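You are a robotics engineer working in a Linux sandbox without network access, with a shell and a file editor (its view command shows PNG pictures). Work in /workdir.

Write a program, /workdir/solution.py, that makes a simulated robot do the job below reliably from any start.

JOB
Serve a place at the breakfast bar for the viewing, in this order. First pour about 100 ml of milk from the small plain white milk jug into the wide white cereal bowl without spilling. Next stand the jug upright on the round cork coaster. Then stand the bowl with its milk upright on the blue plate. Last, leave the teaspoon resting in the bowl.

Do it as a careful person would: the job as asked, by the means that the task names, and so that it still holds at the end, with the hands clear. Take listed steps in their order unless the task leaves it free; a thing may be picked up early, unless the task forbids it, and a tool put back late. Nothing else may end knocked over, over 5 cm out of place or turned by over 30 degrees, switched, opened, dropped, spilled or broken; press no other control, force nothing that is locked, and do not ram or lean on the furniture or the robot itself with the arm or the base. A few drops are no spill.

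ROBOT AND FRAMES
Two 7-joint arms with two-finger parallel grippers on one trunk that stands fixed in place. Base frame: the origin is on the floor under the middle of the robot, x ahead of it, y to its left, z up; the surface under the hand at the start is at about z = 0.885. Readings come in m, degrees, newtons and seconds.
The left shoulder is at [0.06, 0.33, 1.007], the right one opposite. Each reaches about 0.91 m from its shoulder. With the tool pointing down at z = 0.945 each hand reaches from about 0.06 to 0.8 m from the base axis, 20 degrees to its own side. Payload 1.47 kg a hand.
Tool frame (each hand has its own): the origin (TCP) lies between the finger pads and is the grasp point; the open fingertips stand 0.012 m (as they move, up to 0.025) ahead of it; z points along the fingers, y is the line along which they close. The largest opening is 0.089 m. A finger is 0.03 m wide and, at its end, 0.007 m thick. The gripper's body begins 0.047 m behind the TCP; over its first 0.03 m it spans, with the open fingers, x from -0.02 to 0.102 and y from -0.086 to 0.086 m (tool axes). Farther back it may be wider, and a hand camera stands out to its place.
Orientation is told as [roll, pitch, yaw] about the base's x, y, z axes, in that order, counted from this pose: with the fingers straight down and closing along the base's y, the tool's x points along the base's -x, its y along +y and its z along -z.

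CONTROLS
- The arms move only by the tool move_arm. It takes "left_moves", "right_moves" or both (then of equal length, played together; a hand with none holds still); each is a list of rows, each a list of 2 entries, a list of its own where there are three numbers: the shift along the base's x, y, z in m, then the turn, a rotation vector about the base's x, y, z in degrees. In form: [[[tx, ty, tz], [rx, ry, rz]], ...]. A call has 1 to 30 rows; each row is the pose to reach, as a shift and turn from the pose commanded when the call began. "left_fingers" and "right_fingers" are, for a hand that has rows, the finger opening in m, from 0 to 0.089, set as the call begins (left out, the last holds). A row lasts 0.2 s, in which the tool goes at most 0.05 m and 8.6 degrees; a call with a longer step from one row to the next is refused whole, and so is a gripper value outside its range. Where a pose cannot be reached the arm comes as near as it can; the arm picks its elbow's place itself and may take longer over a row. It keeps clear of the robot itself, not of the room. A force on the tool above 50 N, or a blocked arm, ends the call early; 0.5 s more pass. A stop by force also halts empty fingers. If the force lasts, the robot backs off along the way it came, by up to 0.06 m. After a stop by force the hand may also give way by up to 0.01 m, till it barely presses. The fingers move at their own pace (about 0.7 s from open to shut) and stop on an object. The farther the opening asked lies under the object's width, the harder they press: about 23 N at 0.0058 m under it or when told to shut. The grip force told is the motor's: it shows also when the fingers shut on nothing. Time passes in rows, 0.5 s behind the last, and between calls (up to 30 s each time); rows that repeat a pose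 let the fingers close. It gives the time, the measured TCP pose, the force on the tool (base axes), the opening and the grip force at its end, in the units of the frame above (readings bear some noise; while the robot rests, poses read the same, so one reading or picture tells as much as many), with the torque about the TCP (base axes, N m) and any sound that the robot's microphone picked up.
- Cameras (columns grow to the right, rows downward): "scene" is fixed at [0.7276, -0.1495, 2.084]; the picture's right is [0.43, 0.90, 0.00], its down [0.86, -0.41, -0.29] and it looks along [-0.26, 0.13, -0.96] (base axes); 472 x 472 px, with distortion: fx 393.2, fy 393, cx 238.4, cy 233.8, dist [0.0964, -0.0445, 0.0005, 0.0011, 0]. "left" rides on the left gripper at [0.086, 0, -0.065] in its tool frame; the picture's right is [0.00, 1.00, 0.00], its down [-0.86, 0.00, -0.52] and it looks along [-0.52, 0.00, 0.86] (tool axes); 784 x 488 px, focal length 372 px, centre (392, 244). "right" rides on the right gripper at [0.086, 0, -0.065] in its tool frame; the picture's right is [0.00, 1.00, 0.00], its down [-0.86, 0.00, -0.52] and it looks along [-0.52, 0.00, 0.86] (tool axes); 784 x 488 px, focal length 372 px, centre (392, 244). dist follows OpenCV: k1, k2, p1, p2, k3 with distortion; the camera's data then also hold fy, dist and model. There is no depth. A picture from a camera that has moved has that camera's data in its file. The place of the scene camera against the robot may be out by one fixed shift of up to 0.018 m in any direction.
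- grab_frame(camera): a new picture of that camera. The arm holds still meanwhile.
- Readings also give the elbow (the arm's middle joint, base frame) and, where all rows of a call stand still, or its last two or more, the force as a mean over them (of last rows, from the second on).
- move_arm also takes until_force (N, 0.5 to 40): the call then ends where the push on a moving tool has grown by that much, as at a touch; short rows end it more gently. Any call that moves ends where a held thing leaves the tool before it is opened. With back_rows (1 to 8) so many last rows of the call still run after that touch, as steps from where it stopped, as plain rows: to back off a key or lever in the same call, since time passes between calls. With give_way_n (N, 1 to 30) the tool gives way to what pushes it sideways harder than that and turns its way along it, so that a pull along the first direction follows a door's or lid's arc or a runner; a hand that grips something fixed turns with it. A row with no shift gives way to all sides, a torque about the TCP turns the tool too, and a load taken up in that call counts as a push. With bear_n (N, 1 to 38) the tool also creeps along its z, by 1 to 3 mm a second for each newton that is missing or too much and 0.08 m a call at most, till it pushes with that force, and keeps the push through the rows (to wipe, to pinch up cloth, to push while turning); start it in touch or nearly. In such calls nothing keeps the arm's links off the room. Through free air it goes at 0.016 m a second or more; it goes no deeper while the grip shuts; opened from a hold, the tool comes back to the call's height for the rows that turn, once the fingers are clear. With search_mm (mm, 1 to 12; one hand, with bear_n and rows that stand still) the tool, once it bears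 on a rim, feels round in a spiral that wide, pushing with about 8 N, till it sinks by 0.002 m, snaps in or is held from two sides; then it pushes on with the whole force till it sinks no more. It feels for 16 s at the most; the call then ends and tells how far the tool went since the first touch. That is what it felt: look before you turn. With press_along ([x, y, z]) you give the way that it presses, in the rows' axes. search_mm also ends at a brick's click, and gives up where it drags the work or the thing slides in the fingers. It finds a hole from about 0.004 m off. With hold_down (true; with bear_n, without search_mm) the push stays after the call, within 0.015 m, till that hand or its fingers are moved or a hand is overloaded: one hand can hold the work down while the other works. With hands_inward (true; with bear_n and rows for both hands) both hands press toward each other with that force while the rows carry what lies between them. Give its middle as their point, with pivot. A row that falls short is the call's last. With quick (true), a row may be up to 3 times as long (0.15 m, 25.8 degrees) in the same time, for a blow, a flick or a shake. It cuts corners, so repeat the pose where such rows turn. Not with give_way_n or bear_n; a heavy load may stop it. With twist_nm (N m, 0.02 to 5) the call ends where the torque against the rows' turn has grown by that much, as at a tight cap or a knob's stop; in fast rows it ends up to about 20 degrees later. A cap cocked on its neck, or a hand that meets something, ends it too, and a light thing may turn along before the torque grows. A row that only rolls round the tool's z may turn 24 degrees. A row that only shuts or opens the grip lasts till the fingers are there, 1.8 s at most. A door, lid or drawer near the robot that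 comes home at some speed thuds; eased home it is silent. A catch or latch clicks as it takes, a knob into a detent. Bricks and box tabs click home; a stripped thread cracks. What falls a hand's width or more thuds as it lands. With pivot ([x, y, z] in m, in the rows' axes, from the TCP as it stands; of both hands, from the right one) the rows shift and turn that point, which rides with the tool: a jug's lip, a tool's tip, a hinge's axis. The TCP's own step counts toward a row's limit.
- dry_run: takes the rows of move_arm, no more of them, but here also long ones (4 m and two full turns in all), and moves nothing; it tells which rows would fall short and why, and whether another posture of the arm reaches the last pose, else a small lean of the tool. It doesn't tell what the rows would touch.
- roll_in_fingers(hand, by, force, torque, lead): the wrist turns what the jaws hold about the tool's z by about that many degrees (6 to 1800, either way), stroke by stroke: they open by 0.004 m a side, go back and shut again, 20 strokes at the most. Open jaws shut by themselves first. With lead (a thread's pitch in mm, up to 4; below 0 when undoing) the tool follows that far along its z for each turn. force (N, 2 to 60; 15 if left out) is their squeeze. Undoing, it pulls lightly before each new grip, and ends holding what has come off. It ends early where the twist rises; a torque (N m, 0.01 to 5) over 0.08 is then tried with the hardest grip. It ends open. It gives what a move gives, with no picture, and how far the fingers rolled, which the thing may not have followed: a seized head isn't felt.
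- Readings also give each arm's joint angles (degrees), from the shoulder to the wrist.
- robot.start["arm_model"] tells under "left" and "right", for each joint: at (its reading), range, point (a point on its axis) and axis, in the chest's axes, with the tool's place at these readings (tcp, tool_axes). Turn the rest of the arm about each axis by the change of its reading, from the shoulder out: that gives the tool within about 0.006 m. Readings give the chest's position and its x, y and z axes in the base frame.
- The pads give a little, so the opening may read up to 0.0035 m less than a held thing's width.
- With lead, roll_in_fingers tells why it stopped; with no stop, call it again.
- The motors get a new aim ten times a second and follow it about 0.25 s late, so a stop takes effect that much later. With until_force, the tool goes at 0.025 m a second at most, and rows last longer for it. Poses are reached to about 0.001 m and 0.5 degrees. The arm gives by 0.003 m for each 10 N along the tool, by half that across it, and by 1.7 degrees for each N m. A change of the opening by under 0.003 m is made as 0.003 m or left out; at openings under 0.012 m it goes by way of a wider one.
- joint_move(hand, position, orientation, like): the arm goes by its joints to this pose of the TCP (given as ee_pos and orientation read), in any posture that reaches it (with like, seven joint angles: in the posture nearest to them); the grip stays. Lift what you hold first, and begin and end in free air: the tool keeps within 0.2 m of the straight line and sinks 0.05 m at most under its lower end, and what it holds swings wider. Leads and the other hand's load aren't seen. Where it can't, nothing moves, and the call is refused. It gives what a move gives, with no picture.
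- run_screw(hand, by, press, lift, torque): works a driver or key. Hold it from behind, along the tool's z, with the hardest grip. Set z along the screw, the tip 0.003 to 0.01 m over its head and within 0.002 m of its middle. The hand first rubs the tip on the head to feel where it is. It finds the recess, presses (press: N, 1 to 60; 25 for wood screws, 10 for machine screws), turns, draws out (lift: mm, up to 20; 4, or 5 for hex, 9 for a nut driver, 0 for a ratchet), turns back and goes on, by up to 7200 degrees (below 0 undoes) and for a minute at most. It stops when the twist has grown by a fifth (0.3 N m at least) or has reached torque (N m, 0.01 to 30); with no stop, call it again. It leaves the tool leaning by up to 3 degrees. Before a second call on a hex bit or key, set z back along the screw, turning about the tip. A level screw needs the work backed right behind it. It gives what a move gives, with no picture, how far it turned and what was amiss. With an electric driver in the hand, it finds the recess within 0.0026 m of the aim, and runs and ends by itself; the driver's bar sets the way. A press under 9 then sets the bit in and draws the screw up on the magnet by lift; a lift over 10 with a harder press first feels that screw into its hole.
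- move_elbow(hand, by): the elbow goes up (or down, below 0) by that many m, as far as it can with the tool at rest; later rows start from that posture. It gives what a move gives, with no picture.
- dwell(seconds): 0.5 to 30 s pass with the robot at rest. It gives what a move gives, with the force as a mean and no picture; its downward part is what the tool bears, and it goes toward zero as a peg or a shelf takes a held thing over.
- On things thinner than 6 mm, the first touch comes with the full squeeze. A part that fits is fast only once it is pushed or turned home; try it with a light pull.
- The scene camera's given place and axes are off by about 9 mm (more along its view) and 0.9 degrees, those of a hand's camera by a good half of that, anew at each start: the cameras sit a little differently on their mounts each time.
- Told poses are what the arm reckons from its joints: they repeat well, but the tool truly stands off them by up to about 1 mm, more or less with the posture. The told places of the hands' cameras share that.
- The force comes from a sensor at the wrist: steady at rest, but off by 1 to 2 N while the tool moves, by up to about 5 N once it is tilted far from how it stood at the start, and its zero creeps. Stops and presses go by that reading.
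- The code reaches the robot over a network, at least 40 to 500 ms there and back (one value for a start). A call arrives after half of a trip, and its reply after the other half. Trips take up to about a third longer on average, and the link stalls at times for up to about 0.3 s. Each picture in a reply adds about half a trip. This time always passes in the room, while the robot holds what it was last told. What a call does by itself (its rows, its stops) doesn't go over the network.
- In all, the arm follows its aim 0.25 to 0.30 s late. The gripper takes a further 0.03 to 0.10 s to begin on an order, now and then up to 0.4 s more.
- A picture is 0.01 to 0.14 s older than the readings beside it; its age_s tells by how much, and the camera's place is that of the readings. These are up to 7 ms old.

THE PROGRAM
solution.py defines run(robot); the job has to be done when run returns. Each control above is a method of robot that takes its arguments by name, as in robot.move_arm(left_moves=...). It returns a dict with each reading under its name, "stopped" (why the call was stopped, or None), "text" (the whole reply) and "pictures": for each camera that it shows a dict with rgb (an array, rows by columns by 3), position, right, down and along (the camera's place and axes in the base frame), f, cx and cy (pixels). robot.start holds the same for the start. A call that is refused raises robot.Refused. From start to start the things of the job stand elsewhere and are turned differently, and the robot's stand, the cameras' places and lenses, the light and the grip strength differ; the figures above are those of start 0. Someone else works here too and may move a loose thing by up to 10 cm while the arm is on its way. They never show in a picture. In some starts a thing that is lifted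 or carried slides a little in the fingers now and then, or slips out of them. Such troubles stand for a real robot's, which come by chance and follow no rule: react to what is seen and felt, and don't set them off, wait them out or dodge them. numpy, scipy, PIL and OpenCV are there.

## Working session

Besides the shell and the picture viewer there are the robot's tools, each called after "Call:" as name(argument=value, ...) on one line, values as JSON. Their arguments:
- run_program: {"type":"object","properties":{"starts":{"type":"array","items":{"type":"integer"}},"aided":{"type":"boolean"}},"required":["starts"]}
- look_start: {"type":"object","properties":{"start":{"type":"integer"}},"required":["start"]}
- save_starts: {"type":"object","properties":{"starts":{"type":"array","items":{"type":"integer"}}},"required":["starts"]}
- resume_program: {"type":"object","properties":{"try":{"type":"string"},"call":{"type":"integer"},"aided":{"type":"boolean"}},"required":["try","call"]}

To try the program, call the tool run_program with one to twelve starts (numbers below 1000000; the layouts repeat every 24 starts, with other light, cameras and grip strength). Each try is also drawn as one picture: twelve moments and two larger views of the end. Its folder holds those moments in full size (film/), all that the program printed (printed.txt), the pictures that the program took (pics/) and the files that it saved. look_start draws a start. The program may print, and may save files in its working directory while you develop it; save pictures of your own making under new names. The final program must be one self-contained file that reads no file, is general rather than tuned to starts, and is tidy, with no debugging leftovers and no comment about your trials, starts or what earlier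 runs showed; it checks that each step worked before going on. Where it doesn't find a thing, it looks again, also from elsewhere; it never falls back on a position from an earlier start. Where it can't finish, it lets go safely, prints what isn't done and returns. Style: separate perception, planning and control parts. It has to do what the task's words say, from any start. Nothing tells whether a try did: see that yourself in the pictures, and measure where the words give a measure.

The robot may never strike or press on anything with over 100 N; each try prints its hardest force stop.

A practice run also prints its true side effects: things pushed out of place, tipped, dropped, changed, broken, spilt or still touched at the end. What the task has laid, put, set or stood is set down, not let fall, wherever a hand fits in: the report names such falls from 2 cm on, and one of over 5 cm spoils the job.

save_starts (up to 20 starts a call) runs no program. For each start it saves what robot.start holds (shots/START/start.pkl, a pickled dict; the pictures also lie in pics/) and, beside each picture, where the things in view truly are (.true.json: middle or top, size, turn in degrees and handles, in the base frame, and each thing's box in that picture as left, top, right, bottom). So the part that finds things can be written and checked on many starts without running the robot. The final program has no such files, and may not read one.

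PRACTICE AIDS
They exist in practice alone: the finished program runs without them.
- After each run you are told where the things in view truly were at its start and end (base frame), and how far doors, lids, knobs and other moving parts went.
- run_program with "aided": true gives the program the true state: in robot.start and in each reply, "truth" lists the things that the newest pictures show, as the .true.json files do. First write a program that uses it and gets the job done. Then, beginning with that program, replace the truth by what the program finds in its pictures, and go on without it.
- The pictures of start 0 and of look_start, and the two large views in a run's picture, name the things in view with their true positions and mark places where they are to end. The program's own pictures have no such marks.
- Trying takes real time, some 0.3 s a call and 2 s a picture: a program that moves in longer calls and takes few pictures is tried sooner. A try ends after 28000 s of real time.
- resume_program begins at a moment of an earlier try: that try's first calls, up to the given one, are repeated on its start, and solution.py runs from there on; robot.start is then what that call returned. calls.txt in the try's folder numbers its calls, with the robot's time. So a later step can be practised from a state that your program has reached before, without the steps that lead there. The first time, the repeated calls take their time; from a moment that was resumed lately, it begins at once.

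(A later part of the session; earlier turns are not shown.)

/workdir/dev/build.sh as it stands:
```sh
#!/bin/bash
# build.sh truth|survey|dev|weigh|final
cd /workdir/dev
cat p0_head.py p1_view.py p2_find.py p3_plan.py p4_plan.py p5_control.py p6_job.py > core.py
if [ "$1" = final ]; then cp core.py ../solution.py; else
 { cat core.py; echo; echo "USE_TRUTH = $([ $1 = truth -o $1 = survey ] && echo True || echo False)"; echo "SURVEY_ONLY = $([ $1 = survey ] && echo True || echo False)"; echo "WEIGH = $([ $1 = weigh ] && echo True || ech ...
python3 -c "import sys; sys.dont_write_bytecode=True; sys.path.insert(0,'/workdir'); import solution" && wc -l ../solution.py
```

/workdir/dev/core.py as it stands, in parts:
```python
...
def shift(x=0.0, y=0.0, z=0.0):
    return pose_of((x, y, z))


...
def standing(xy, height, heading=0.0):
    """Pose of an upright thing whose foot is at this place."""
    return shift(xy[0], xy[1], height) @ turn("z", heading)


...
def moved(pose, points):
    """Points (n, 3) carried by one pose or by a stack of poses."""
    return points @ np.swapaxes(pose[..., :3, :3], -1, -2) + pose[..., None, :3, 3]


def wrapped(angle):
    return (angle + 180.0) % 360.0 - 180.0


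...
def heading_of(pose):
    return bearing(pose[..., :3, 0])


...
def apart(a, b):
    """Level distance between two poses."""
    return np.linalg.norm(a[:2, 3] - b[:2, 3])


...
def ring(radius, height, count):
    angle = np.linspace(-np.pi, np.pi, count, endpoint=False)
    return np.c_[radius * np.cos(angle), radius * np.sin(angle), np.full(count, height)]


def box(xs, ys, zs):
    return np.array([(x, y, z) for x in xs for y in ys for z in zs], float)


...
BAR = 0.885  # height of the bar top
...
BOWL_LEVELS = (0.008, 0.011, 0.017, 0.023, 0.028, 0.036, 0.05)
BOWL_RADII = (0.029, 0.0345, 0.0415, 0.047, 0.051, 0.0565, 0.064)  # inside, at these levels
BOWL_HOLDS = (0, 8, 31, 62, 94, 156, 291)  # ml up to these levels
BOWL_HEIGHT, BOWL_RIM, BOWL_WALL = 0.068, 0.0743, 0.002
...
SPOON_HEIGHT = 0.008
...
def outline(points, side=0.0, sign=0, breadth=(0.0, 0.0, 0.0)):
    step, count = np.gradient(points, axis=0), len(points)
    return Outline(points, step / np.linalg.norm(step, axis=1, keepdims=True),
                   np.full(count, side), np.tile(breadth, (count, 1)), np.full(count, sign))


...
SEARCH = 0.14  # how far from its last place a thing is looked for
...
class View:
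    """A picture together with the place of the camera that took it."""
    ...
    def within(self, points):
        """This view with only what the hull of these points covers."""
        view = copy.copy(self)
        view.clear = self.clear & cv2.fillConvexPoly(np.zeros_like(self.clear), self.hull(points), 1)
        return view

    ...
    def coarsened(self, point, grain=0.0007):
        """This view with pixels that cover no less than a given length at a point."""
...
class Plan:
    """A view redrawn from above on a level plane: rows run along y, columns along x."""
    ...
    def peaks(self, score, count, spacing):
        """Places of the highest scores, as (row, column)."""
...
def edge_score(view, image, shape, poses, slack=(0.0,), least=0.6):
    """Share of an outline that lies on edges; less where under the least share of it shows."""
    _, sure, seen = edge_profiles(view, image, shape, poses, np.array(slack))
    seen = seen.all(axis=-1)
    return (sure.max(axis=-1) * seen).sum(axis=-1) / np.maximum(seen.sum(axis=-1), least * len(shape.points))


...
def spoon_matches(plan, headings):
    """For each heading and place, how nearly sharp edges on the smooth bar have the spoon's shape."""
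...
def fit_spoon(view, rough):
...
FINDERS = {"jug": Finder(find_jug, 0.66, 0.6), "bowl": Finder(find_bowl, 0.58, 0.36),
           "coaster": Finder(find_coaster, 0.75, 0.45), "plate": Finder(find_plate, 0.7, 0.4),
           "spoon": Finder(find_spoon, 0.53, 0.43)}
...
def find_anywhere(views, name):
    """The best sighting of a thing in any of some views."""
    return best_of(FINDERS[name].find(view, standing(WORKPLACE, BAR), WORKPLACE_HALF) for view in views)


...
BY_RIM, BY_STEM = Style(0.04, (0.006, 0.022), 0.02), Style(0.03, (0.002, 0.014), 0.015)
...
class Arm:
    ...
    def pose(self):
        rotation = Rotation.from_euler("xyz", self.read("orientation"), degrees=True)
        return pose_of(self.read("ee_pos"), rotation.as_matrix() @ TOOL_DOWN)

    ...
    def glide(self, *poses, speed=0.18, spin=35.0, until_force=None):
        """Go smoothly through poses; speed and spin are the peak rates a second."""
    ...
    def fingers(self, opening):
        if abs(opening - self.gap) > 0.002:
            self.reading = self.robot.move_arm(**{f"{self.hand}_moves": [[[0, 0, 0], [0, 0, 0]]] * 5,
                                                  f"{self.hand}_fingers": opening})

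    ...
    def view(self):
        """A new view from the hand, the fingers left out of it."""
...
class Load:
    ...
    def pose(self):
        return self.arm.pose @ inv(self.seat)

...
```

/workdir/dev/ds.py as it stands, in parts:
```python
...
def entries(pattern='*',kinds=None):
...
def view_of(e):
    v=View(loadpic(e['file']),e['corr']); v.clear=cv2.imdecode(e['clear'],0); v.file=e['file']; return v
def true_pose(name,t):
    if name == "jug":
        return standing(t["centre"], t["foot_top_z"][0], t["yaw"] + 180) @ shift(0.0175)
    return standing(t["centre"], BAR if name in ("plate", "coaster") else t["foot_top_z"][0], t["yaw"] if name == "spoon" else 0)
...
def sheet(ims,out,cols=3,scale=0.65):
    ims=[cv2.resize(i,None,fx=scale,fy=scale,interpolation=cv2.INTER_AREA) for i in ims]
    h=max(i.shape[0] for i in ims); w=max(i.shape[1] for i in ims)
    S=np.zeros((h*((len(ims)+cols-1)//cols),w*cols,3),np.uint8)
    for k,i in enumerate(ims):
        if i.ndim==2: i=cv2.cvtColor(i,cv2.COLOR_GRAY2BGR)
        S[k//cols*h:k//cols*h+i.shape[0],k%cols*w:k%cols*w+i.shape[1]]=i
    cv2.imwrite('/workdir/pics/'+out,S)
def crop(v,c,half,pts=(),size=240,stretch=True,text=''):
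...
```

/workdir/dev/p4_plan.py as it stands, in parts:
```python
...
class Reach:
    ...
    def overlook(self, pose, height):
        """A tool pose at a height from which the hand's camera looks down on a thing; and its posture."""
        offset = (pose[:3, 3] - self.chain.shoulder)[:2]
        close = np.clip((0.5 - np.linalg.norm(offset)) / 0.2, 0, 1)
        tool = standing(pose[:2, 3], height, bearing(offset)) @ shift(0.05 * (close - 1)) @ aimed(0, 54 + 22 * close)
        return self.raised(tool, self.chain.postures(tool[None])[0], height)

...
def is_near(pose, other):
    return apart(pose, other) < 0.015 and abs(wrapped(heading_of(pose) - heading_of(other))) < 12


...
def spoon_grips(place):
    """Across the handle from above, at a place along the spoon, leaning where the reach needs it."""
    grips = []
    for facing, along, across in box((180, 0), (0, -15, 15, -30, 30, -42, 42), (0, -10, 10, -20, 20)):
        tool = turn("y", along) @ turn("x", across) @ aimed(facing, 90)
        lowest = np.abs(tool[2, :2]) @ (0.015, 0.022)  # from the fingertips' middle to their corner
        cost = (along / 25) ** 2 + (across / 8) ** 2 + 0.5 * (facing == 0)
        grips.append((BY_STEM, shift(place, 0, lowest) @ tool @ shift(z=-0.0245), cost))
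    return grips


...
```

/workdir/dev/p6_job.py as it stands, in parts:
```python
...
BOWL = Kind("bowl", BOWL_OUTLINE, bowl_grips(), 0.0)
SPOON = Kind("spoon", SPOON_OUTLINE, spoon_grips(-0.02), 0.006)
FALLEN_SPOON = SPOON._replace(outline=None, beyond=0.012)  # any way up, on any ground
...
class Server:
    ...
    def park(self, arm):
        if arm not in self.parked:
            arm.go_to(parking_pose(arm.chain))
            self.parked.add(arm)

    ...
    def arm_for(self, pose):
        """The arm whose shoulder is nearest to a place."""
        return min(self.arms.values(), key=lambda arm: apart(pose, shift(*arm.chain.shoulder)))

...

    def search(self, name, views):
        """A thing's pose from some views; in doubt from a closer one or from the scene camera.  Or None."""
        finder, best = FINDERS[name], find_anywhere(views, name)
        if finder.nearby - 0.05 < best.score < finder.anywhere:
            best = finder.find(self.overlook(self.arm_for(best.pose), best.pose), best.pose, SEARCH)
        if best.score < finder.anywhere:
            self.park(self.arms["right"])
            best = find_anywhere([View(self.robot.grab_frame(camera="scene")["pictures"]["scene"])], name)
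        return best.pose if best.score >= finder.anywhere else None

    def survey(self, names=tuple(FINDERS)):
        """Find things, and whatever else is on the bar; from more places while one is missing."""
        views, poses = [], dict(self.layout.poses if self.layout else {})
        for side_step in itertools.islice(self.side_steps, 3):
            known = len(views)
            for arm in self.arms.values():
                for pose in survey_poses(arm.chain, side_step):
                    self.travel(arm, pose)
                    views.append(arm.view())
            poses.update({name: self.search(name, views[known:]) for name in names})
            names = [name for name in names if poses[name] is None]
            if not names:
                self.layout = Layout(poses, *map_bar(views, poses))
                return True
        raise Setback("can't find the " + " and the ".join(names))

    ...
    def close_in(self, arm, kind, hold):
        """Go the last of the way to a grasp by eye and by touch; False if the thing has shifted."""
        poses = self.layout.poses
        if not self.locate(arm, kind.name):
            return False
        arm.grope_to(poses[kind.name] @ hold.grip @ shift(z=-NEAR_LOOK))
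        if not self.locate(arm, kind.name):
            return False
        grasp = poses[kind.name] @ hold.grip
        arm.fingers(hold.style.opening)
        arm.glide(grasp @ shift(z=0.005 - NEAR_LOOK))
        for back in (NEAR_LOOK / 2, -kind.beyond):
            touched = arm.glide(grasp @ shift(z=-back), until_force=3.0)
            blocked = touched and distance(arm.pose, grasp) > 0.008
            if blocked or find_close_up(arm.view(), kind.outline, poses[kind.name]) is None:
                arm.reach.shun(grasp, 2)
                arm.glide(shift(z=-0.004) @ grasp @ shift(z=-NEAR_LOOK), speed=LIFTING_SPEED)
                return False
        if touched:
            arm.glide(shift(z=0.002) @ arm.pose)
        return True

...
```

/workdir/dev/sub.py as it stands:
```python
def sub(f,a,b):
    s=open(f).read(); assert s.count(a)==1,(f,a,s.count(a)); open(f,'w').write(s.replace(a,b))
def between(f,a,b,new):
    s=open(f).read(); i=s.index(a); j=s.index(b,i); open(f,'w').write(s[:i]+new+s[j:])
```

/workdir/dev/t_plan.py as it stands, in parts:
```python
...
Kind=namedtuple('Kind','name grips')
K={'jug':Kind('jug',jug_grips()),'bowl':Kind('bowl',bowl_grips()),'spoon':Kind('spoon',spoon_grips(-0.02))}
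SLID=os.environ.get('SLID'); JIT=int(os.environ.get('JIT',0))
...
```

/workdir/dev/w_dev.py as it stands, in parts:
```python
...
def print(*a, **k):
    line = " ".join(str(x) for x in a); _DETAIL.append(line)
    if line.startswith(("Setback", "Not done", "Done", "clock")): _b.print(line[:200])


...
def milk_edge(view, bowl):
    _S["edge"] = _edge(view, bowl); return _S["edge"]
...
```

Call:
run_program(starts=[129,119,133,138,139,140,141,142,143,144,145,146], aided=true)

```text
start 129: the program ran to its end; ended at 324 s after 160 calls; force stops 0; side effects: none; picture: runs/048_start129/film.png
truly, at the start (base frame, m): milk jug middle [0.742, 0.047, 0.935], turned -180.0 degrees; cereal bowl middle [0.364, -0.442, 0.919], turned -31.0 degrees; coaster middle [0.857, -0.149, 0.888], turned -82.0 degrees; side plate middle [0.35, -0.035, 0.903], turned -90.0 degrees; teaspoon middle [0.387, 0.292, 0.892], turned 158.0 degrees; teacup middle [0.595, 0.41, 0.92], turned 110.0 degrees; round place mat middle [0.35, 0.655, 0.887], turned -90.0 degrees; tap lever middle [0.64, 0.545, 0.966], turned to 0.0 degrees (shut 0.0, open 50.0); washing-up liquid pump middle [0.588, 0.73, 1.043], slid to -0.0 (shut 0.0, open 0.013); teacup middle [0.595, 0.2, 0.92], turned -110.0 degrees
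truly, at the end (base frame, m): milk jug middle [0.843, -0.138, 0.941], turned 140.0 degrees; cereal bowl middle [0.352, -0.036, 0.932], turned 29.0 degrees; coaster middle [0.857, -0.149, 0.888], turned -82.0 degrees; side plate middle [0.35, -0.035, 0.903], turned -90.0 degrees; teaspoon middle [0.356, -0.002, 0.948], turned -115.0 degrees
truly, parts that move: tap lever turns from 0 (shut) to 50 (open) degrees: 0 at the start, 0 to 0 on the way, 0 at the end; washing-up liquid pump slides from 0 (shut) to 13 (open) mm: -0 at the start, -0 to -0 on the way, -0 at the end
Done, with about 102 ml of milk in the bowl
[R3] ml0/0.11 gj15.6 gj14.7 r124w26 [h2] ml10/0.66 gj15.2 gj14.5 r35w96 [h2] ml102/0.79 [h1] spoon@34:moved58 nopick pick3 streak0.30
clock 324.1 calls 160 pics 40 cpu 38

start 119: the program ran to its end; ended at 675 s after 309 calls; force stops 0; side effects: none; picture: runs/048_start119/film.png
truly, at the start (base frame, m): milk jug middle [0.875, -0.189, 0.935], turned -71.0 degrees; cereal bowl middle [0.291, -0.057, 0.919], turned -46.0 degrees; coaster middle [0.711, -0.427, 0.888], turned 59.0 degrees; side plate middle [0.647, 0.152, 0.903], turned -135.0 degrees; teaspoon middle [0.771, 0.473, 0.892], turned 148.0 degrees
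truly, at the end (base frame, m): milk jug middle [0.722, -0.443, 0.941], turned -44.0 degrees; cereal bowl middle [0.647, 0.15, 0.932], turned 15.0 degrees; coaster middle [0.711, -0.427, 0.888], turned 59.0 degrees; side plate middle [0.647, 0.152, 0.903], turned -135.0 degrees; teaspoon middle [0.657, 0.18, 0.946], turned -111.0 degrees
Setback: can't find the spoon
Setback: can't find the spoon
Setback: can't find the spoon
Setback: can't find the spoon
Done, with about 94 ml of milk in the bowl
[R4] ml0/0.05 r125w0 ml14/0.71 r39w50 ml94/0.78 [h1] close-bowl@101:0.50 pick7 streak0.22
clock 675.3 calls 309 pics 111 cpu 229

start 133: the program ran to its end; ended at 326 s after 181 calls; force stops 0; side effects: none; picture: runs/048_start133/film.png
truly, at the start (base frame, m): milk jug middle [0.759, 0.05, 0.935], turned 161.0 degrees; cereal bowl middle [0.505, -0.202, 0.919], turned -145.0 degrees; coaster middle [0.848, -0.086, 0.888], turned -89.0 degrees; side plate middle [0.4, 0.115, 0.903], turned -90.0 degrees; teaspoon middle [0.332, 0.421, 0.892], turned -176.0 degrees; dinner plate middle [0.4, 0.115, 0.899], turned -90.0 degrees; round place mat middle [0.4, 0.115, 0.886], turned -90.0 degrees
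truly, at the end (base frame, m): milk jug middle [0.833, -0.075, 0.941], turned 146.0 degrees; cereal bowl middle [0.399, 0.115, 0.932], turned -99.0 degrees; coaster middle [0.848, -0.086, 0.888], turned -89.0 degrees; side plate middle [0.4, 0.115, 0.903], turned -90.0 degrees; teaspoon middle [0.399, 0.145, 0.946], turned -74.0 degrees
Done, with about 100 ml of milk in the bowl
[R3] gj14.8 held@9:turn13 [h3] ml0/0.14 gj14.3 r122w34 ml0/0.13 r48w68 ml72/0.80 r16w22 [h3] ml100/0.82 [h2] close-spoon@34:-0.00 nopick spoon@35:moved66 nopick pick3 streak0.25
clock 325.9 calls 181 pics 41 cpu 40

start 138: the program ran to its end; ended at 352 s after 180 calls; force stops 0; side effects: none; picture: runs/048_start138/film.png
truly, at the start (base frame, m): milk jug middle [0.851, -0.003, 0.935], turned 175.0 degrees; cereal bowl middle [0.543, -0.333, 0.919], turned -123.0 degrees; coaster middle [0.719, -0.135, 0.888], turned -82.0 degrees; side plate middle [0.45, 0.065, 0.903], turned -90.0 degrees; teaspoon middle [0.333, 0.464, 0.892], turned 70.0 degrees; dinner plate middle [0.45, 0.065, 0.899], turned -90.0 degrees; round place mat middle [0.45, 0.065, 0.886], turned -90.0 degrees
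truly, at the end (base frame, m): milk jug middle [0.705, -0.126, 0.941], turned 129.0 degrees; cereal bowl middle [0.449, 0.065, 0.932], turned -78.0 degrees; coaster middle [0.719, -0.135, 0.888], turned -82.0 degrees; side plate middle [0.45, 0.065, 0.903], turned -90.0 degrees; teaspoon middle [0.441, 0.095, 0.945], turned -74.0 degrees
Done, with about 102 ml of milk in the bowl
[L9stop] [R3] [h2] ml0/0.08 r124w2 ml0/0.08 r34w91 ml88/0.78 r21w35 ml102/0.72 [h1] pick8 streak0.32
clock 352.0 calls 180 pics 39 cpu 48

start 139: the program ran to its end; ended at 334 s after 158 calls; force stops 0; side effects: none; picture: runs/048_start139/film.png
truly, at the start (base frame, m): milk jug middle [0.842, -0.15, 0.935], turned -106.0 degrees; cereal bowl middle [0.263, -0.453, 0.919], turned -178.0 degrees; coaster middle [0.712, -0.377, 0.888], turned -14.0 degrees; side plate middle [0.35, -0.035, 0.903], turned -90.0 degrees; teaspoon middle [0.329, 0.418, 0.892], turned -37.0 degrees; teacup middle [0.595, 0.41, 0.92], turned 110.0 degrees; round place mat middle [0.35, 0.655, 0.887], turned -90.0 degrees; tap lever middle [0.64, 0.545, 0.966], turned to 0.0 degrees (shut 0.0, open 50.0); teacup middle [0.595, 0.2, 0.92], turned -110.0 degrees; teapot lid middle [0.71, 0.303, 0.992], turned -90.0 degrees; washing-up liquid pump middle [0.588, 0.73, 1.043], slid to -0.0 (shut 0.0, open 0.013); tea tray middle [0.66, 0.305, 0.893], turned -90.0 degrees
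truly, at the end (base frame, m): milk jug middle [0.696, -0.385, 0.941], turned -150.0 degrees; cereal bowl middle [0.353, -0.033, 0.932], turned -87.0 degrees; coaster middle [0.712, -0.377, 0.888], turned -14.0 degrees; side plate middle [0.35, -0.035, 0.903], turned -90.0 degrees; teaspoon middle [0.352, 0.003, 0.947], turned -88.0 degrees
truly, parts that move: tap lever turns from 0 (shut) to 50 (open) degrees: 0 at the start, 0 to 0 on the way, 0 at the end; washing-up liquid pump slides from 0 (shut) to 13 (open) mm: -0 at the start, -0 to -0 on the way, -0 at the end
Done, with about 98 ml of milk in the bowl
[R4] ml0/0.08 r124w12 ml0/0.09 r35w108 ml89/0.79 r24w32 ml98/0.80 [h1] pick8 close-bowl@34:0.49 streak0.33
clock 334.1 calls 158 pics 35 cpu 34

start 140: the program ran to its end; ended at 455 s after 218 calls; force stops 0; side effects: none; picture: runs/048_start140/film.png
truly, at the start (base frame, m): milk jug middle [0.858, 0.073, 0.935], turned 40.0 degrees; cereal bowl middle [0.481, -0.354, 0.919], turned 141.0 degrees; coaster middle [0.7, -0.341, 0.888], turned 16.0 degrees; side plate middle [0.45, 0.015, 0.903], turned -90.0 degrees; teaspoon middle [0.514, 0.36, 0.892], turned 161.0 degrees; round place mat middle [0.45, 0.705, 0.887], turned -90.0 degrees; teacup middle [0.695, 0.46, 0.92], turned 110.0 degrees; tap lever middle [0.74, 0.595, 0.966], turned to 0.0 degrees (shut 0.0, open 50.0); washing-up liquid pump middle [0.688, 0.78, 1.043], slid to -0.0 (shut 0.0, open 0.013)
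truly, at the end (base frame, m): milk jug middle [0.709, -0.327, 0.941], turned 59.0 degrees; cereal bowl middle [0.451, 0.012, 0.932], turned -158.0 degrees; coaster middle [0.7, -0.341, 0.888], turned 16.0 degrees; side plate middle [0.45, 0.015, 0.903], turned -90.0 degrees; teaspoon middle [0.456, 0.044, 0.946], turned -101.0 degrees
truly, parts that move: tap lever turns from 0 (shut) to 50 (open) degrees: 0 at the start, 0 to 0 on the way, 0 at the end; washing-up liquid pump slides from 0 (shut) to 13 (open) mm: -0 at the start, -0 to -0 on the way, -0 at the end
Done, with about 100 ml of milk in the bowl
[R11stop] [L4] gj13.2 held@13:turn21 [h3] ml0/0.07 gj12.0 slid [h4] ml0/0.09 [R5] [L5] gj14.4 held@25:turn11 [h5] ml0/0.07 r121w23 ml10/0.64 r28w88 ml100/0.78 [h4] pick7 streak0.25
clock 454.7 calls 218 pics 49 cpu 56

start 141: the program ran to its end; ended at 281 s after 144 calls; force stops 0; side effects: none; picture: runs/048_start141/film.png
truly, at the start (base frame, m): milk jug middle [0.836, -0.024, 0.935], turned 136.0 degrees; cereal bowl middle [0.289, -0.456, 0.919], turned 178.0 degrees; coaster middle [0.684, -0.325, 0.888], turned -85.0 degrees; side plate middle [0.35, -0.035, 0.903], turned -90.0 degrees; teaspoon middle [0.298, 0.404, 0.892], turned -151.0 degrees; teacup middle [0.595, 0.41, 0.92], turned 110.0 degrees; tap lever middle [0.64, 0.545, 0.966], turned to 0.0 degrees (shut 0.0, open 50.0); teapot lid middle [0.71, 0.303, 0.992], turned -90.0 degrees; washing-up liquid pump middle [0.588, 0.73, 1.043], slid to -0.0 (shut 0.0, open 0.013); teacup middle [0.595, 0.2, 0.92], turned -110.0 degrees; teapot middle [0.71, 0.305, 0.936], turned -90.0 degrees; tea tray middle [0.66, 0.305, 0.893], turned -90.0 degrees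; round place mat middle [0.35, 0.655, 0.887], turned -90.0 degrees; tea bag middle [0.731, 0.445, 0.894]; washing-up liquid bottle middle [0.575, 0.73, 0.946], turned -90.0 degrees
truly, at the end (base frame, m): milk jug middle [0.666, -0.322, 0.941], turned 160.0 degrees; cereal bowl middle [0.351, -0.037, 0.932], turned -91.0 degrees; coaster middle [0.684, -0.325, 0.888], turned -85.0 degrees; side plate middle [0.35, -0.035, 0.903], turned -90.0 degrees; teaspoon middle [0.344, -0.003, 0.946], turned -83.0 degrees
truly, parts that move: tap lever turns from 0 (shut) to 50 (open) degrees: 0 at the start, 0 to 0 on the way, 0 at the end; washing-up liquid pump slides from 0 (shut) to 13 (open) mm: -0 at the start, -0 to -0 on the way, -0 at the end
Done, with about 104 ml of milk in the bowl
swing28 [R4] [h2] ml0/0.08 r125w5 ml0/0.12 r35w91 ml104/0.79 [h1] pick8 streak0.41
clock 280.5 calls 144 pics 33 cpu 32

start 142: the program ran to its end; ended at 434 s after 234 calls; force stops 0; side effects: none; picture: runs/048_start142/film.png
truly, at the start (base frame, m): milk jug middle [0.821, -0.028, 0.935], turned 65.0 degrees; cereal bowl middle [0.525, -0.397, 0.919], turned -161.0 degrees; coaster middle [0.82, -0.234, 0.888], turned -36.0 degrees; side plate middle [0.5, 0.015, 0.903], turned -90.0 degrees; teaspoon middle [0.585, 0.367, 0.892], turned -83.0 degrees
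truly, at the end (base frame, m): milk jug middle [0.809, -0.218, 0.941], turned 132.0 degrees; cereal bowl middle [0.502, 0.014, 0.932], turned -102.0 degrees; coaster middle [0.82, -0.234, 0.888], turned -36.0 degrees; side plate middle [0.5, 0.015, 0.903], turned -90.0 degrees; teaspoon middle [0.509, 0.045, 0.946], turned -109.0 degrees
truly, parts that move: tap lever turns from 0 (shut) to 50 (open) degrees: 0 at the start, 0 to 0 on the way, 0 at the end; washing-up liquid pump slides from 0 (shut) to 13 (open) mm: -0 at the start, -0 to -0 on the way, -0 at the end
Setback: the spoon isn't in the fingers
Done, with about 102 ml of milk in the bowl
[R9stop] gj61.2 [R3] gj16.0 [h3] ml0/0.05 gj15.2 r125w1 ml0/0.04 slid [h4] ml0/0.04 r30w112 ml83/0.79 r9w31 ml102/0.80 [h2] nopick nopick pick7 streak0.34
clock 433.6 calls 234 pics 45 cpu 60

start 143: the program ran to its end; ended at 343 s after 168 calls; force stops 0; side effects: none; picture: runs/048_start143/film.png
truly, at the start (base frame, m): milk jug middle [0.875, -0.189, 0.935], turned -70.0 degrees; cereal bowl middle [0.291, -0.057, 0.919], turned -46.0 degrees; coaster middle [0.711, -0.427, 0.888], turned 59.0 degrees; side plate middle [0.647, 0.152, 0.903], turned -135.0 degrees; teaspoon middle [0.771, 0.473, 0.892], turned 148.0 degrees; dinner plate middle [0.647, 0.152, 0.899], turned -135.0 degrees; round place mat middle [0.647, 0.152, 0.886], turned -135.0 degrees
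truly, at the end (base frame, m): milk jug middle [0.726, -0.443, 0.941], turned -39.0 degrees; cereal bowl middle [0.648, 0.152, 0.932], turned 15.0 degrees; coaster middle [0.711, -0.427, 0.888], turned 59.0 degrees; side plate middle [0.647, 0.152, 0.903], turned -135.0 degrees; teaspoon middle [0.659, 0.186, 0.947], turned -110.0 degrees
Done, with about 100 ml of milk in the bowl
[R4] held@9:turn12 [h3] ml0/0.03 r123w0 ml0/0.05 r32w87 ml80/0.78 slid [h2] ml80/0.79 gj13.2 r9w28 ml100/0.80 [h1] gj12.1 pick7 streak0.32
clock 343.0 calls 168 pics 40 cpu 36

start 144: the program ran to its end; ended at 284 s after 160 calls; force stops 0; side effects: none; picture: runs/048_start144/film.png
truly, at the start (base frame, m): milk jug middle [0.768, -0.227, 0.935], turned -141.0 degrees; cereal bowl middle [0.538, -0.346, 0.919], turned 100.0 degrees; coaster middle [0.861, 0.002, 0.888], turned -7.0 degrees; side plate middle [0.45, 0.065, 0.903], turned -90.0 degrees; teaspoon middle [0.469, 0.489, 0.892], turned 156.0 degrees; dinner plate middle [0.45, 0.065, 0.899], turned -90.0 degrees; round place mat middle [0.45, 0.065, 0.886], turned -90.0 degrees
truly, at the end (base frame, m): milk jug middle [0.856, -0.015, 0.941], turned -105.0 degrees; cereal bowl middle [0.454, 0.066, 0.932], turned 146.0 degrees; coaster middle [0.861, 0.002, 0.888], turned -7.0 degrees; side plate middle [0.45, 0.065, 0.903], turned -90.0 degrees; teaspoon middle [0.458, 0.099, 0.946], turned -93.0 degrees
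truly, parts that move: tap lever turns from 0 (shut) to 50 (open) degrees: 0 at the start, 0 to 0 on the way, 0 at the end; washing-up liquid pump slides from 0 (shut) to 13 (open) mm: -0 at the start, -0 to -0 on the way, -0 at the end
Done, with about 98 ml of milk in the bowl
[R3] ml0/0.07 r123w6 ml0/0.07 gj15.1 r33w79 [h2] ml88/0.80 r22w18 ml98/0.81 [h1] pick8 close-bowl@37:0.45 streak0.32
clock 283.8 calls 160 pics 38 cpu 34

start 145: the program ran to its end; ended at 309 s after 160 calls; force stops 0; side effects: none; picture: runs/048_start145/film.png
truly, at the start (base frame, m): milk jug middle [0.828, 0.052, 0.935], turned 163.0 degrees; cereal bowl middle [0.493, -0.233, 0.919], turned -105.0 degrees; coaster middle [0.698, -0.133, 0.888], turned 100.0 degrees; side plate middle [0.35, 0.165, 0.903], turned -90.0 degrees; teaspoon middle [0.209, 0.582, 0.892], turned 75.0 degrees; dinner plate middle [0.35, 0.165, 0.899], turned -90.0 degrees; round place mat middle [0.35, 0.165, 0.886], turned -90.0 degrees
truly, at the end (base frame, m): milk jug middle [0.702, -0.114, 0.941], turned 84.0 degrees; cereal bowl middle [0.349, 0.167, 0.932], turned -61.0 degrees; coaster middle [0.698, -0.133, 0.888], turned 100.0 degrees; side plate middle [0.35, 0.165, 0.903], turned -90.0 degrees; teaspoon middle [0.341, 0.2, 0.946], turned -71.0 degrees
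Done, with about 100 ml of milk in the bowl
[R4] gj16.4 [h3] ml0/0.09 r124w13 ml0/0.09 r38w91 ml83/0.67 r21w16 ml100/0.48 [h2] pick8 streak0.35
clock 309.2 calls 160 pics 35 cpu 33

start 146: the program ran to its end; ended at 335 s after 156 calls; force stops 0; side effects: none; picture: runs/048_start146/film.png
truly, at the start (base frame, m): milk jug middle [0.683, 0.126, 0.935], turned -163.0 degrees; cereal bowl middle [0.568, -0.252, 0.919], turned -43.0 degrees; coaster middle [0.921, -0.199, 0.888], turned -8.0 degrees; side plate middle [0.4, 0.065, 0.903], turned -90.0 degrees; teaspoon middle [0.382, 0.368, 0.892], turned 86.0 degrees; dinner plate middle [0.4, 0.065, 0.899], turned -90.0 degrees; round place mat middle [0.4, 0.065, 0.886], turned -90.0 degrees; teacup middle [0.645, 0.3, 0.92], turned -110.0 degrees
truly, at the end (base frame, m): milk jug middle [0.909, -0.189, 0.941], turned 131.0 degrees; cereal bowl middle [0.402, 0.064, 0.932], turned 1.0 degrees; coaster middle [0.921, -0.199, 0.888], turned -8.0 degrees; side plate middle [0.4, 0.065, 0.903], turned -90.0 degrees; teaspoon middle [0.399, 0.096, 0.946], turned -87.0 degrees
Done, with about 94 ml of milk in the bowl
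[R4] ml0/0.15 r125w0 ml0/0.14 r35w68 ml83/0.79 r17w0 gj16.7 ml94/0.83 [h1] pick8 streak0.31
clock 335.0 calls 156 pics 34 cpu 32
```

```bash
cd /workdir; for s in 129 133 142; do echo == $s; sed -n '/PLAN spoon/,$p' runs/048_start$s/detail.txt | cut -c1-170; done; cd dev; python - <<'E'
from ds import *
for e in entries('048_start119',['spoon']):
    p,s=e['out']; t=e['truth'].get('teaspoon')
    if p is not None and t and apart(p,true_pose('spoon',t))<0.02: print(e['n'],round(s,2),e['args'][1],end=' | ')
E
```

```text
== 129
[120] t=240 PLAN spoon left pitch 90 skew 180 cost 1.5 goal (0.3778,0.2131,0.910) h-96
   [124] pic33 spoon:  (0.3870,0.2920,0.885) h158 s0.75 d1 err [0. 0. 0.] -0
   [126] pic34 spoon:  (0.4366,0.3217,0.885) h154 s0.69 d58 err [-0.4  0.7  4. ] -2
[126] t=253 PLAN spoon left pitch 75 skew 180 cost 4.0 goal (0.4095,0.2077,0.910) h-103
   [132] pic35 spoon:  (0.4456,0.3222,0.885) h157 s0.60 d9 err [-1.4 -1.8  3. ] 2
   [134] pic36 spoon:  (0.4461,0.3248,0.885) h156 s0.66 d3 err [-0.9  0.8  3. ] 1
   [138] pic37 close spoon 0.76 d1.2 true-exp [-1.1  0.4 -3. ] -1 tilt 13
   [140] pic38 close spoon 0.78 d1.0 true-exp [-1.1  0.4 -3. ] -1 tilt 13
   [142] shut gap 0.0069 force 26.9 F [0.1, -0.2, 1.2] z 0.9152
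   [143] way 0.21/0.11 s2.3 foot mm [144 120 101  85  71  59  49  40  31  23  23  25] [ 20 -15   5 138 -15  62 109]
   [146] way 0.25/0.22 s1.9 foot mm [ 25  25  29  39  54  71  93 101 101 101 101 101] [ 30   1  23 107 -12  82 132]
   pic39 held spoon tilt 88/0 off [ -3.   2. -15.] gap 0.0032
   [149] pic39 close bowl 0.64 d1.6 true-exp [ 0.3 -0.5  0.1] 0 tilt 0
   [152] release spoon dz 0.2 gap 0.0032
   [159] pic40 bowl:  (0.3515,-0.0353,0.899) h0 s0.96 d0 err [-0.5  0.7  0.9] 0
   pic40 spoon in bowl 0.29795238 (0.3594,0.0001,0.943) h-103
Done, with about 102 ml of milk in the bowl
clock 324.1 calls 160 pics 40 cpu 38
== 133
[131] t=230 PLAN spoon left pitch 90 skew 180 cost 1.4 goal (0.3484,0.3602,0.910) h-79
   [135] pic32 spoon:  (0.3339,0.4219,0.885) h-176 s0.74 d2 err [1.9 0.9 0. ] 0
   [137] pic33 spoon:  (0.3318,0.4218,0.885) h-175 s0.74 d2 err [-0.2  0.8  0. ] 1
   [141] pic34 close spoon -0.00 MISS true-exp [-42.2 -49.   -4. ] -5 tilt 15
[142] t=252 PLAN spoon left pitch 60 skew 0 cost 2.5 goal (0.3453,0.3595,0.910) h-78
   [149] pic35 spoon:  (0.3702,0.4752,0.885) h178 s0.62 d66 err [0.2 1.2 4. ] -2
[149] t=264 PLAN spoon left pitch 90 skew 180 cost 1.3 goal (0.3788,0.3644,0.910) h-86
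   [154] pic36 spoon:  (0.3700,0.4758,0.885) h178 s0.73 d1 err [0.  1.8 4. ] -2
   [156] pic37 spoon:  (0.3695,0.4750,0.885) h179 s0.76 d1 err [-0.5  1.   4. ] -1
   [160] pic38 close spoon 0.79 d0.8 true-exp [-0.5  1.  -4. ] 1 tilt 18
   [162] pic39 close spoon 0.62 d0.3 true-exp [-0.5  1.  -4. ] 1 tilt 18
   [164] shut gap 0.0028 force 25.1 F [-0.5, -0.2, 1.1] z 0.9119
   [165] way 0.11/0.09 s1.1 foot mm [15 15 15 15 15 15 15 15 17 23 23 25] [  4 -28 -13 148  -7  60  91]
   [167] way 0.31/0.22 s0.9 foot mm [ 25  25  25  25  25  25  39  65 101 101 101 101] [ 16 -20   9 129   3  71 118]
   pic40 held spoon tilt 91/0 off [  3.   0. -10.] gap 0.0028
   [170] pic40 close bowl 0.58 d2.8 true-exp [ 0.8 -0.2 -0.2] 0 tilt 0
   [173] release spoon dz -4.3 gap 0.0028
   [180] pic41 bowl:  (0.4009,0.1157,0.899) h0 s0.93 d3 err [1.9 0.7 1.2] 0
   pic41 spoon in bowl 0.25214687 (0.3975,0.1517,0.944) h-85
Done, with about 100 ml of milk in the bowl
clock 325.9 calls 181 pics 41 cpu 40
== 142
[154] t=279 PLAN spoon left pitch 75 skew 0 cost 2.6 goal (0.5558,0.2596,0.910) h-103
   [158] pic37 spoon:  (0.5839,0.3688,0.885) h-83 s0.56 d4 err [-1.1  1.8  0. ] -0
   [160] pic38 spoon:  (0.5821,0.3708,0.885) h-83 s0.57 d3 err [-2.9  3.8  0. ] 0
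   [164] pic39 close spoon 0.67 d4.7 true-exp [4.2 2.4 0. ] -0 tilt 0
   [166] pic40 close spoon 0.50 d1.5 true-exp [4.2 2.4 0. ] -0 tilt 0
   [168] shut gap 0.0000 force 22.8 F [-1.7, 0.0, 3.5] z 0.9162
   [176] pic41 spoon:  (0.6017,0.3705,0.885) h-81 s0.70 d20 err [-3.3  1.5  1. ] -0
[176] t=316 PLAN spoon left pitch 72 skew 34 cost 4.5 goal (0.5692,0.2562,0.910) h-106
   [184] shut gap 0.0000 force 21.2 F [-0.7, -1.0, 0.3] z 0.9171
   [192] pic42 spoon:  (0.6021,0.3703,0.885) h-81 s0.71 d0 err [-2.9  1.3  1. ] -0
[192] t=347 PLAN spoon left pitch 72 skew 146 cost 5.8 goal (0.5695,0.2561,0.910) h-106
   [193] SWING [ 37.   4. -33.  88. -15.  82. 103.] [26.6, 3.1, -21.7, 88.4, -15.9, 82.3, 103.5]
   [200] shut gap 0.0068 force 27.2 F [1.4, -0.6, 0.9] z 0.9176
Setback: the spoon isn't in the fingers
   [209] pic43 spoon:  (0.6006,0.3732,0.885) h-83 s0.74 d3 err [-2.4  2.2  0. ] 0
[209] t=382 PLAN spoon left pitch 72 skew 146 cost 5.6 goal (0.5680,0.2565,0.910) h-106
   [210] SWING [ 37.   3. -33.  89. -15.  82. 102.] [26.5, 2.5, -22.0, 89.1, -15.8, 81.9, 102.0]
   [217] shut gap 0.0068 force 27.8 F [1.2, -0.6, 0.4] z 0.9174
   [218] way 0.17/0.12 s1.5 foot mm [72 44 21 15 15 23 23 23 23 23 23 25] [ 28   2 -17 123 -19  45  96]
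   [220] way 0.27/0.22 s1.5 foot mm [ 25  32  48  57  75  95 102 102 102 102 102 102] [ 40   6  -2 104 -19  68 118]
   pic44 held spoon tilt 15/0 off [-1. -2. -4.] gap 0.0068
   [223] pic44 close bowl 0.61 d1.6 true-exp [ 1.1 -1.7 -0.5] 0 tilt 0
   [226] release spoon dz 0.5 gap 0.0068
   [233] pic45 bowl:  (0.5007,0.0162,0.899) h0 s0.92 d1 err [-1.3  2.2  0.9] 0
   pic45 spoon in bowl 0.3439027 (0.5140,0.0499,0.943) h-112
Done, with about 102 ml of milk in the bowl
clock 433.6 calls 234 pics 45 cpu 60
1 0.49 0.75 | 5 0.47 0.14 | 7 0.53 0.75 | 11 0.44 0.14 | 13 0.44 0.75 | 17 0.49 0.14 | 19 0.42 0.75 | 23 0.45 0.14 | 25 0.52 0.75 | 29 0.44 0.14 | 36 0.43 0.75 | 40 0.47 0.14 | 42 0.5 0.75 | 46 0.45 0.14 | 53 0.41 0.75 | 57 0.46 0.14 | 59 0.52 0.75 | 63 0.47 0.14 | 65 0.41 0.75 | 69 0.45 0.14 | 71 0.42 0.75 | 75 0.47 0.14 | 77 0.54 0.75 | 106 0.65 0.14 | 107 0.73 0.14 | 
```

```bash
cd /workdir/dev; export OMP_NUM_THREADS=1 OPENBLAS_NUM_THREADS=1; cat > t_sp2.py <<'E'
from ds import *
from multiprocessing import Pool
def cands(view,last,half):
    plan = Plan(view.coarsened(last[:3, 3], 0.001), last[:2, 3], half + 0.09, BAR + SPOON_HEIGHT, 0.003)
    headings = np.arange(0, 360, 8); matches = spoon_matches(plan, headings); best = matches.max(axis=0)
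    roughs = [standing(plan.xy[index], BAR, headings[matches[(..., *index)].argmax()]) for index in plan.peaks(best, 3, 0.05)]
    out=[]
    for rough in [standing(last[:2, 3], BAR, heading_of(last))] + roughs:
        fit = fit_spoon(view, rough); near = np.linalg.norm(plan.xy - fit.pose[:2, 3], axis=2) < 0.008
        alike = np.abs(wrapped(headings - heading_of(fit.pose))) < 8
        out.append((fit.pose,fit.score,matches[alike][:, near].max(initial=0)))
    return out
def one(e):
    v=view_of(e); t=e['truth'].get('teaspoon'); last,half=e['args']
    R=[]
    for p,f,m in cands(v,last,half):
        T=t and true_pose('spoon',t); ok=bool(t) and apart(p,T)<.02 and abs(wrapped(heading_of(p)-heading_of(T)))<20
        R.append((e['name'],e['n'],half,ok,bool(t) and apart(p,T)<.06,f,m,p,e['file']))
    return R
if __name__=='__main__':
    E=[];seen=set()
    for e in entries('04[0-8]*',['spoon']):
        if (e['name'],e['n']) in seen or 'scene' in e['file'] or ('119' in e['name'] and e['n']>26 and e['args'][1]>.5): continue
        seen.add((e['name'],e['n'])); E.append(e)
    with Pool(2) as p: R=sum(p.map(one,E,4),[])
    pickle.dump(R,open('sp2.pkl','wb'))
    im=np.full((700,700,3),255,np.uint8)
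    for n,k,half,ok,close,f,m,p,_ in R:
        if close and not ok: continue
        cv2.circle(im,(int(f*690),int(699-m*690)),3,((0,160,0) if half>.5 else (255,100,0)) if ok else (0,0,255),-1 if '119' in n and ok else 1)
    for c in (.43,.53):
        for f in np.arange(c,1,.005): im[min(int(699-c/f*690),699),int(f*690)]=0
    for g in np.arange(0,1,.1): im[:,int(g*690)]//=2; im[int(699-g*690)]//=2
    cv2.imwrite('../pics/a.png',im)
    for r in sorted([r for r in R if not r[4]],key=lambda r:-r[5]*r[6])[:14]: print(r[0],r[1],r[2],round(r[5],2),round(r[6],2),r[7][:2,3])
E
time python t_sp2.py
```

```text
048_start144 1 0.75 0.71 0.66 [0.8051 0.5792]
042_start116 35 0.14 0.71 0.63 [0.6439 0.4287]
043_start117 1 0.75 0.66 0.67 [0.5463 0.3209]
042_start114 1 0.75 0.72 0.61 [0.8023 0.5803]
048_start138 1 0.75 0.77 0.57 [0.801  0.5821]
048_start141 1 0.75 0.67 0.64 [0.6888 0.133 ]
048_start139 1 0.75 0.67 0.64 [0.5439 0.3228]
048_start146 1 0.75 0.65 0.64 [0.8245 0.3246]
047_start133 1 0.75 0.68 0.61 [0.758  0.6332]
040_start98 1 0.75 0.7 0.59 [0.6037 0.3117]
043_start131 1 0.75 0.68 0.6 [0.7642 0.3108]
048_start144 1 0.75 0.75 0.54 [0.8741 0.3119]
040_start101 1 0.75 0.67 0.61 [0.7993 0.5242]
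047_start134 1 0.75 0.69 0.59 [0.8066 0.5311]
real	4m10.589s
user	8m7.486s
sys	0m6.297s
```

View /workdir/pics/a.png

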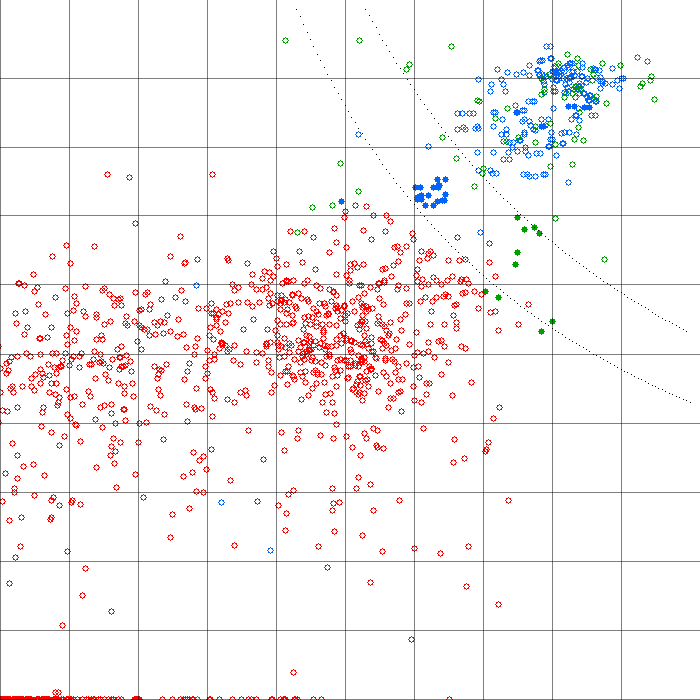

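```bash
cd /workdir/dev; export OMP_NUM_THREADS=1 OPENBLAS_NUM_THREADS=1; python - <<'E'
from sub import *
f='p6_job.py'
between(f,'    def search(self, name, views):','    def survey(self','''    def search(self, name, views):
        """A thing's pose from some views; in doubt from a closer one or from the scene camera.  Or None."""
        finder, best = FINDERS[name], find_anywhere(views, name)
        if best.score > finder.anywhere:
            return best.pose
        if best.score > finder.nearby - 0.05:
            closer = finder.find(self.overlook(self.arm_for(best.pose), best.pose), best.pose, SEARCH)
            if closer.score > finder.anywhere or (closer.score > finder.nearby and is_near(closer.pose, best.pose)):
                return closer.pose
        self.park(self.arms["right"])
        best = find_anywhere([View(self.robot.grab_frame(camera="scene")["pictures"]["scene"])], name)
        return best.pose if best.score > finder.anywhere else None

''')
sub(f,"""            arm.fingers(hold.style.opening)
            if arm.glide(grasp @ shift(z=kind.beyond), until_force=3.0):
                arm.glide(shift(z=0.0015) @ arm.pose)
""","""            for opening in (hold.style.opening, hold.style.gaps[1]):
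                arm.fingers(opening)
                if arm.glide(grasp @ shift(z=kind.beyond), until_force=3.0):
                    arm.glide(shift(z=0.0015) @ arm.pose)
""")
sub(f,'spoon_grips(-0.02), 0.006)','spoon_grips(-0.013), 0.006)')
sub('p4_plan.py','''        grips.append((BY_STEM, shift(place, 0, lowest) @''','''        ahead = 0.03 * max(tool[0, 2], 0)  # keeps that corner where the handle stands high
        grips.append((BY_STEM, shift(place + ahead, 0, lowest) @''')
sub('t_plan.py','spoon_grips(-0.02)','spoon_grips(-0.013)')
E
./build.sh dev; cat > t_mk.py <<'E'
from ds import *
ims=[]
for e in entries('048_start145',['milk']):
    v=view_of(e); b=e['args'][0]; l,s=milk_edge(v,b); print(e['n'],e['out'],l,s)
    r=np.interp(l,BOWL_LEVELS,BOWL_RADII)
    ims.append(crop(v,b[:3,3]+(0,0,.04),.095,[(moved(b,ring(r,l,40)),(0,0,255))],size=420,text=f"{e['out']}"))
sheet(ims[-2:],'a.png',2,1)
E
python t_mk.py
```

```text
2291 ../solution.py
10 None 0.0115 0.09084894933499431
12 None 0.0115 0.0924447976256481
14 82.80000000000008 0.026250000000000013 0.6693688098089337
16 99.81250000000011 0.028750000000000015 0.47790028887800834
```

View /workdir/pics/a.png

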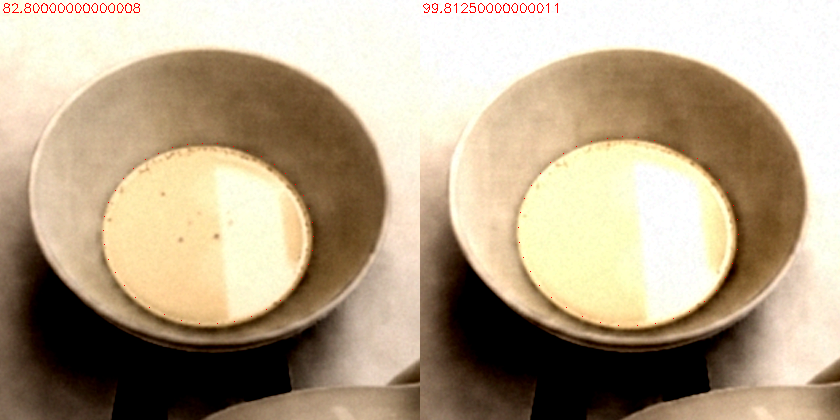

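```bash
cd /workdir/dev; export OMP_NUM_THREADS=1 OPENBLAS_NUM_THREADS=1; cat > t_mk2.py <<'E'
from ds import *
from multiprocessing import Pool
MIX=[(1,.3),(1,.6),(.7,.8),(0,1)]
def edge(view,bowl,a,b):
    levels = np.arange(0.0115, 0.046, 0.00025)
    discs = np.array([shift(z=level) @ np.diag([radius, radius, 1, 1]) for level, radius in zip(levels, np.interp(levels, BOWL_LEVELS, BOWL_RADII))])
    cream = cv2.GaussianBlur(a*view.warmth + b * view.light, (0, 0), 1.0) * 0.5
    circle, steps = outline(ring(1, 0, 90), sign=-1), np.linspace(-0.003, 0.003, 9)
    inside = view.within(moved(bowl, ring(BOWL_RIM - 3 * BOWL_WALL, BOWL_HEIGHT, 60)))
    scores = np.max([edge_score(inside, cream, circle, bowl @ shift(*step) @ discs, least=0.4) for step in box(steps, steps, [0])], axis=0)
    return np.interp(levels[scores.argmax()],BOWL_LEVELS,BOWL_HOLDS), scores.max()
def one(e):
    v=view_of(e); return e['name'],e['n'],np.array([edge(v,e['args'][0],*m) for m in MIX])
if __name__=='__main__':
    with Pool(2) as p: R=p.map(one,list(entries('04[0-8]*',['milk'])),4)
    A=np.array([r[2] for r in R]); full=A[:,0,1]>.4
    for k,m in enumerate(MIX):
        d=A[full,k,0]-A[full,0,0]
        print(m,'full low',np.sort(A[full,k,1])[:6].round(2),'empty high',np.sort(A[~full,k,1])[-6:].round(2),'dml',np.percentile(d,[0,5,50,95,100]).round(1))
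    for r in R:
        if .2<r[2][0,1]<.62: print(r[0],r[1],r[2].round(2).tolist())
E
time python t_mk2.py
```

```text
(1, 0.3) full low [0.43 0.45 0.48 0.49 0.52 0.55] empty high [0.14 0.14 0.15 0.15 0.17 0.29] dml [0. 0. 0. 0. 0.]
(1, 0.6) full low [0.56 0.58 0.58 0.67 0.68 0.7 ] empty high [0.22 0.23 0.24 0.24 0.25 0.39] dml [-1.9 -1.9  0.   0.   1.9]
(0.7, 0.8) full low [0.49 0.52 0.6  0.63 0.69 0.72] empty high [0.23 0.24 0.25 0.26 0.28 0.38] dml [-3.9 -1.9  0.   0.   1.9]
(0, 1) full low [0.35 0.38 0.42 0.57 0.59 0.6 ] empty high [0.25 0.25 0.26 0.27 0.29 0.33] dml [-7.4 -3.9 -1.6  0.   1.9]
041_start104 11 [[18.54, 0.45], [17.58, 0.67], [16.63, 0.74], [16.63, 0.78]]
041_start104 13 [[18.54, 0.49], [17.58, 0.7], [16.63, 0.76], [16.63, 0.77]]
042_start108 27 [[9.92, 0.29], [9.92, 0.39], [9.92, 0.38], [9.92, 0.33]]
042_start112 18 [[9.92, 0.55], [9.92, 0.58], [9.92, 0.49], [9.92, 0.35]]
042_start115 21 [[86.0, 0.43], [86.0, 0.56], [86.0, 0.6], [84.4, 0.6]]
043_start103 15 [[9.92, 0.59], [9.92, 0.68], [9.92, 0.63], [9.92, 0.42]]
043_start124 18 [[9.92, 0.52], [9.92, 0.58], [9.92, 0.52], [9.92, 0.38]]
048_start145 16 [[99.81, 0.48], [97.88, 0.72], [97.88, 0.83], [92.4, 0.9]]
real	1m36.943s
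user	3m10.440s
sys	0m1.084s
```

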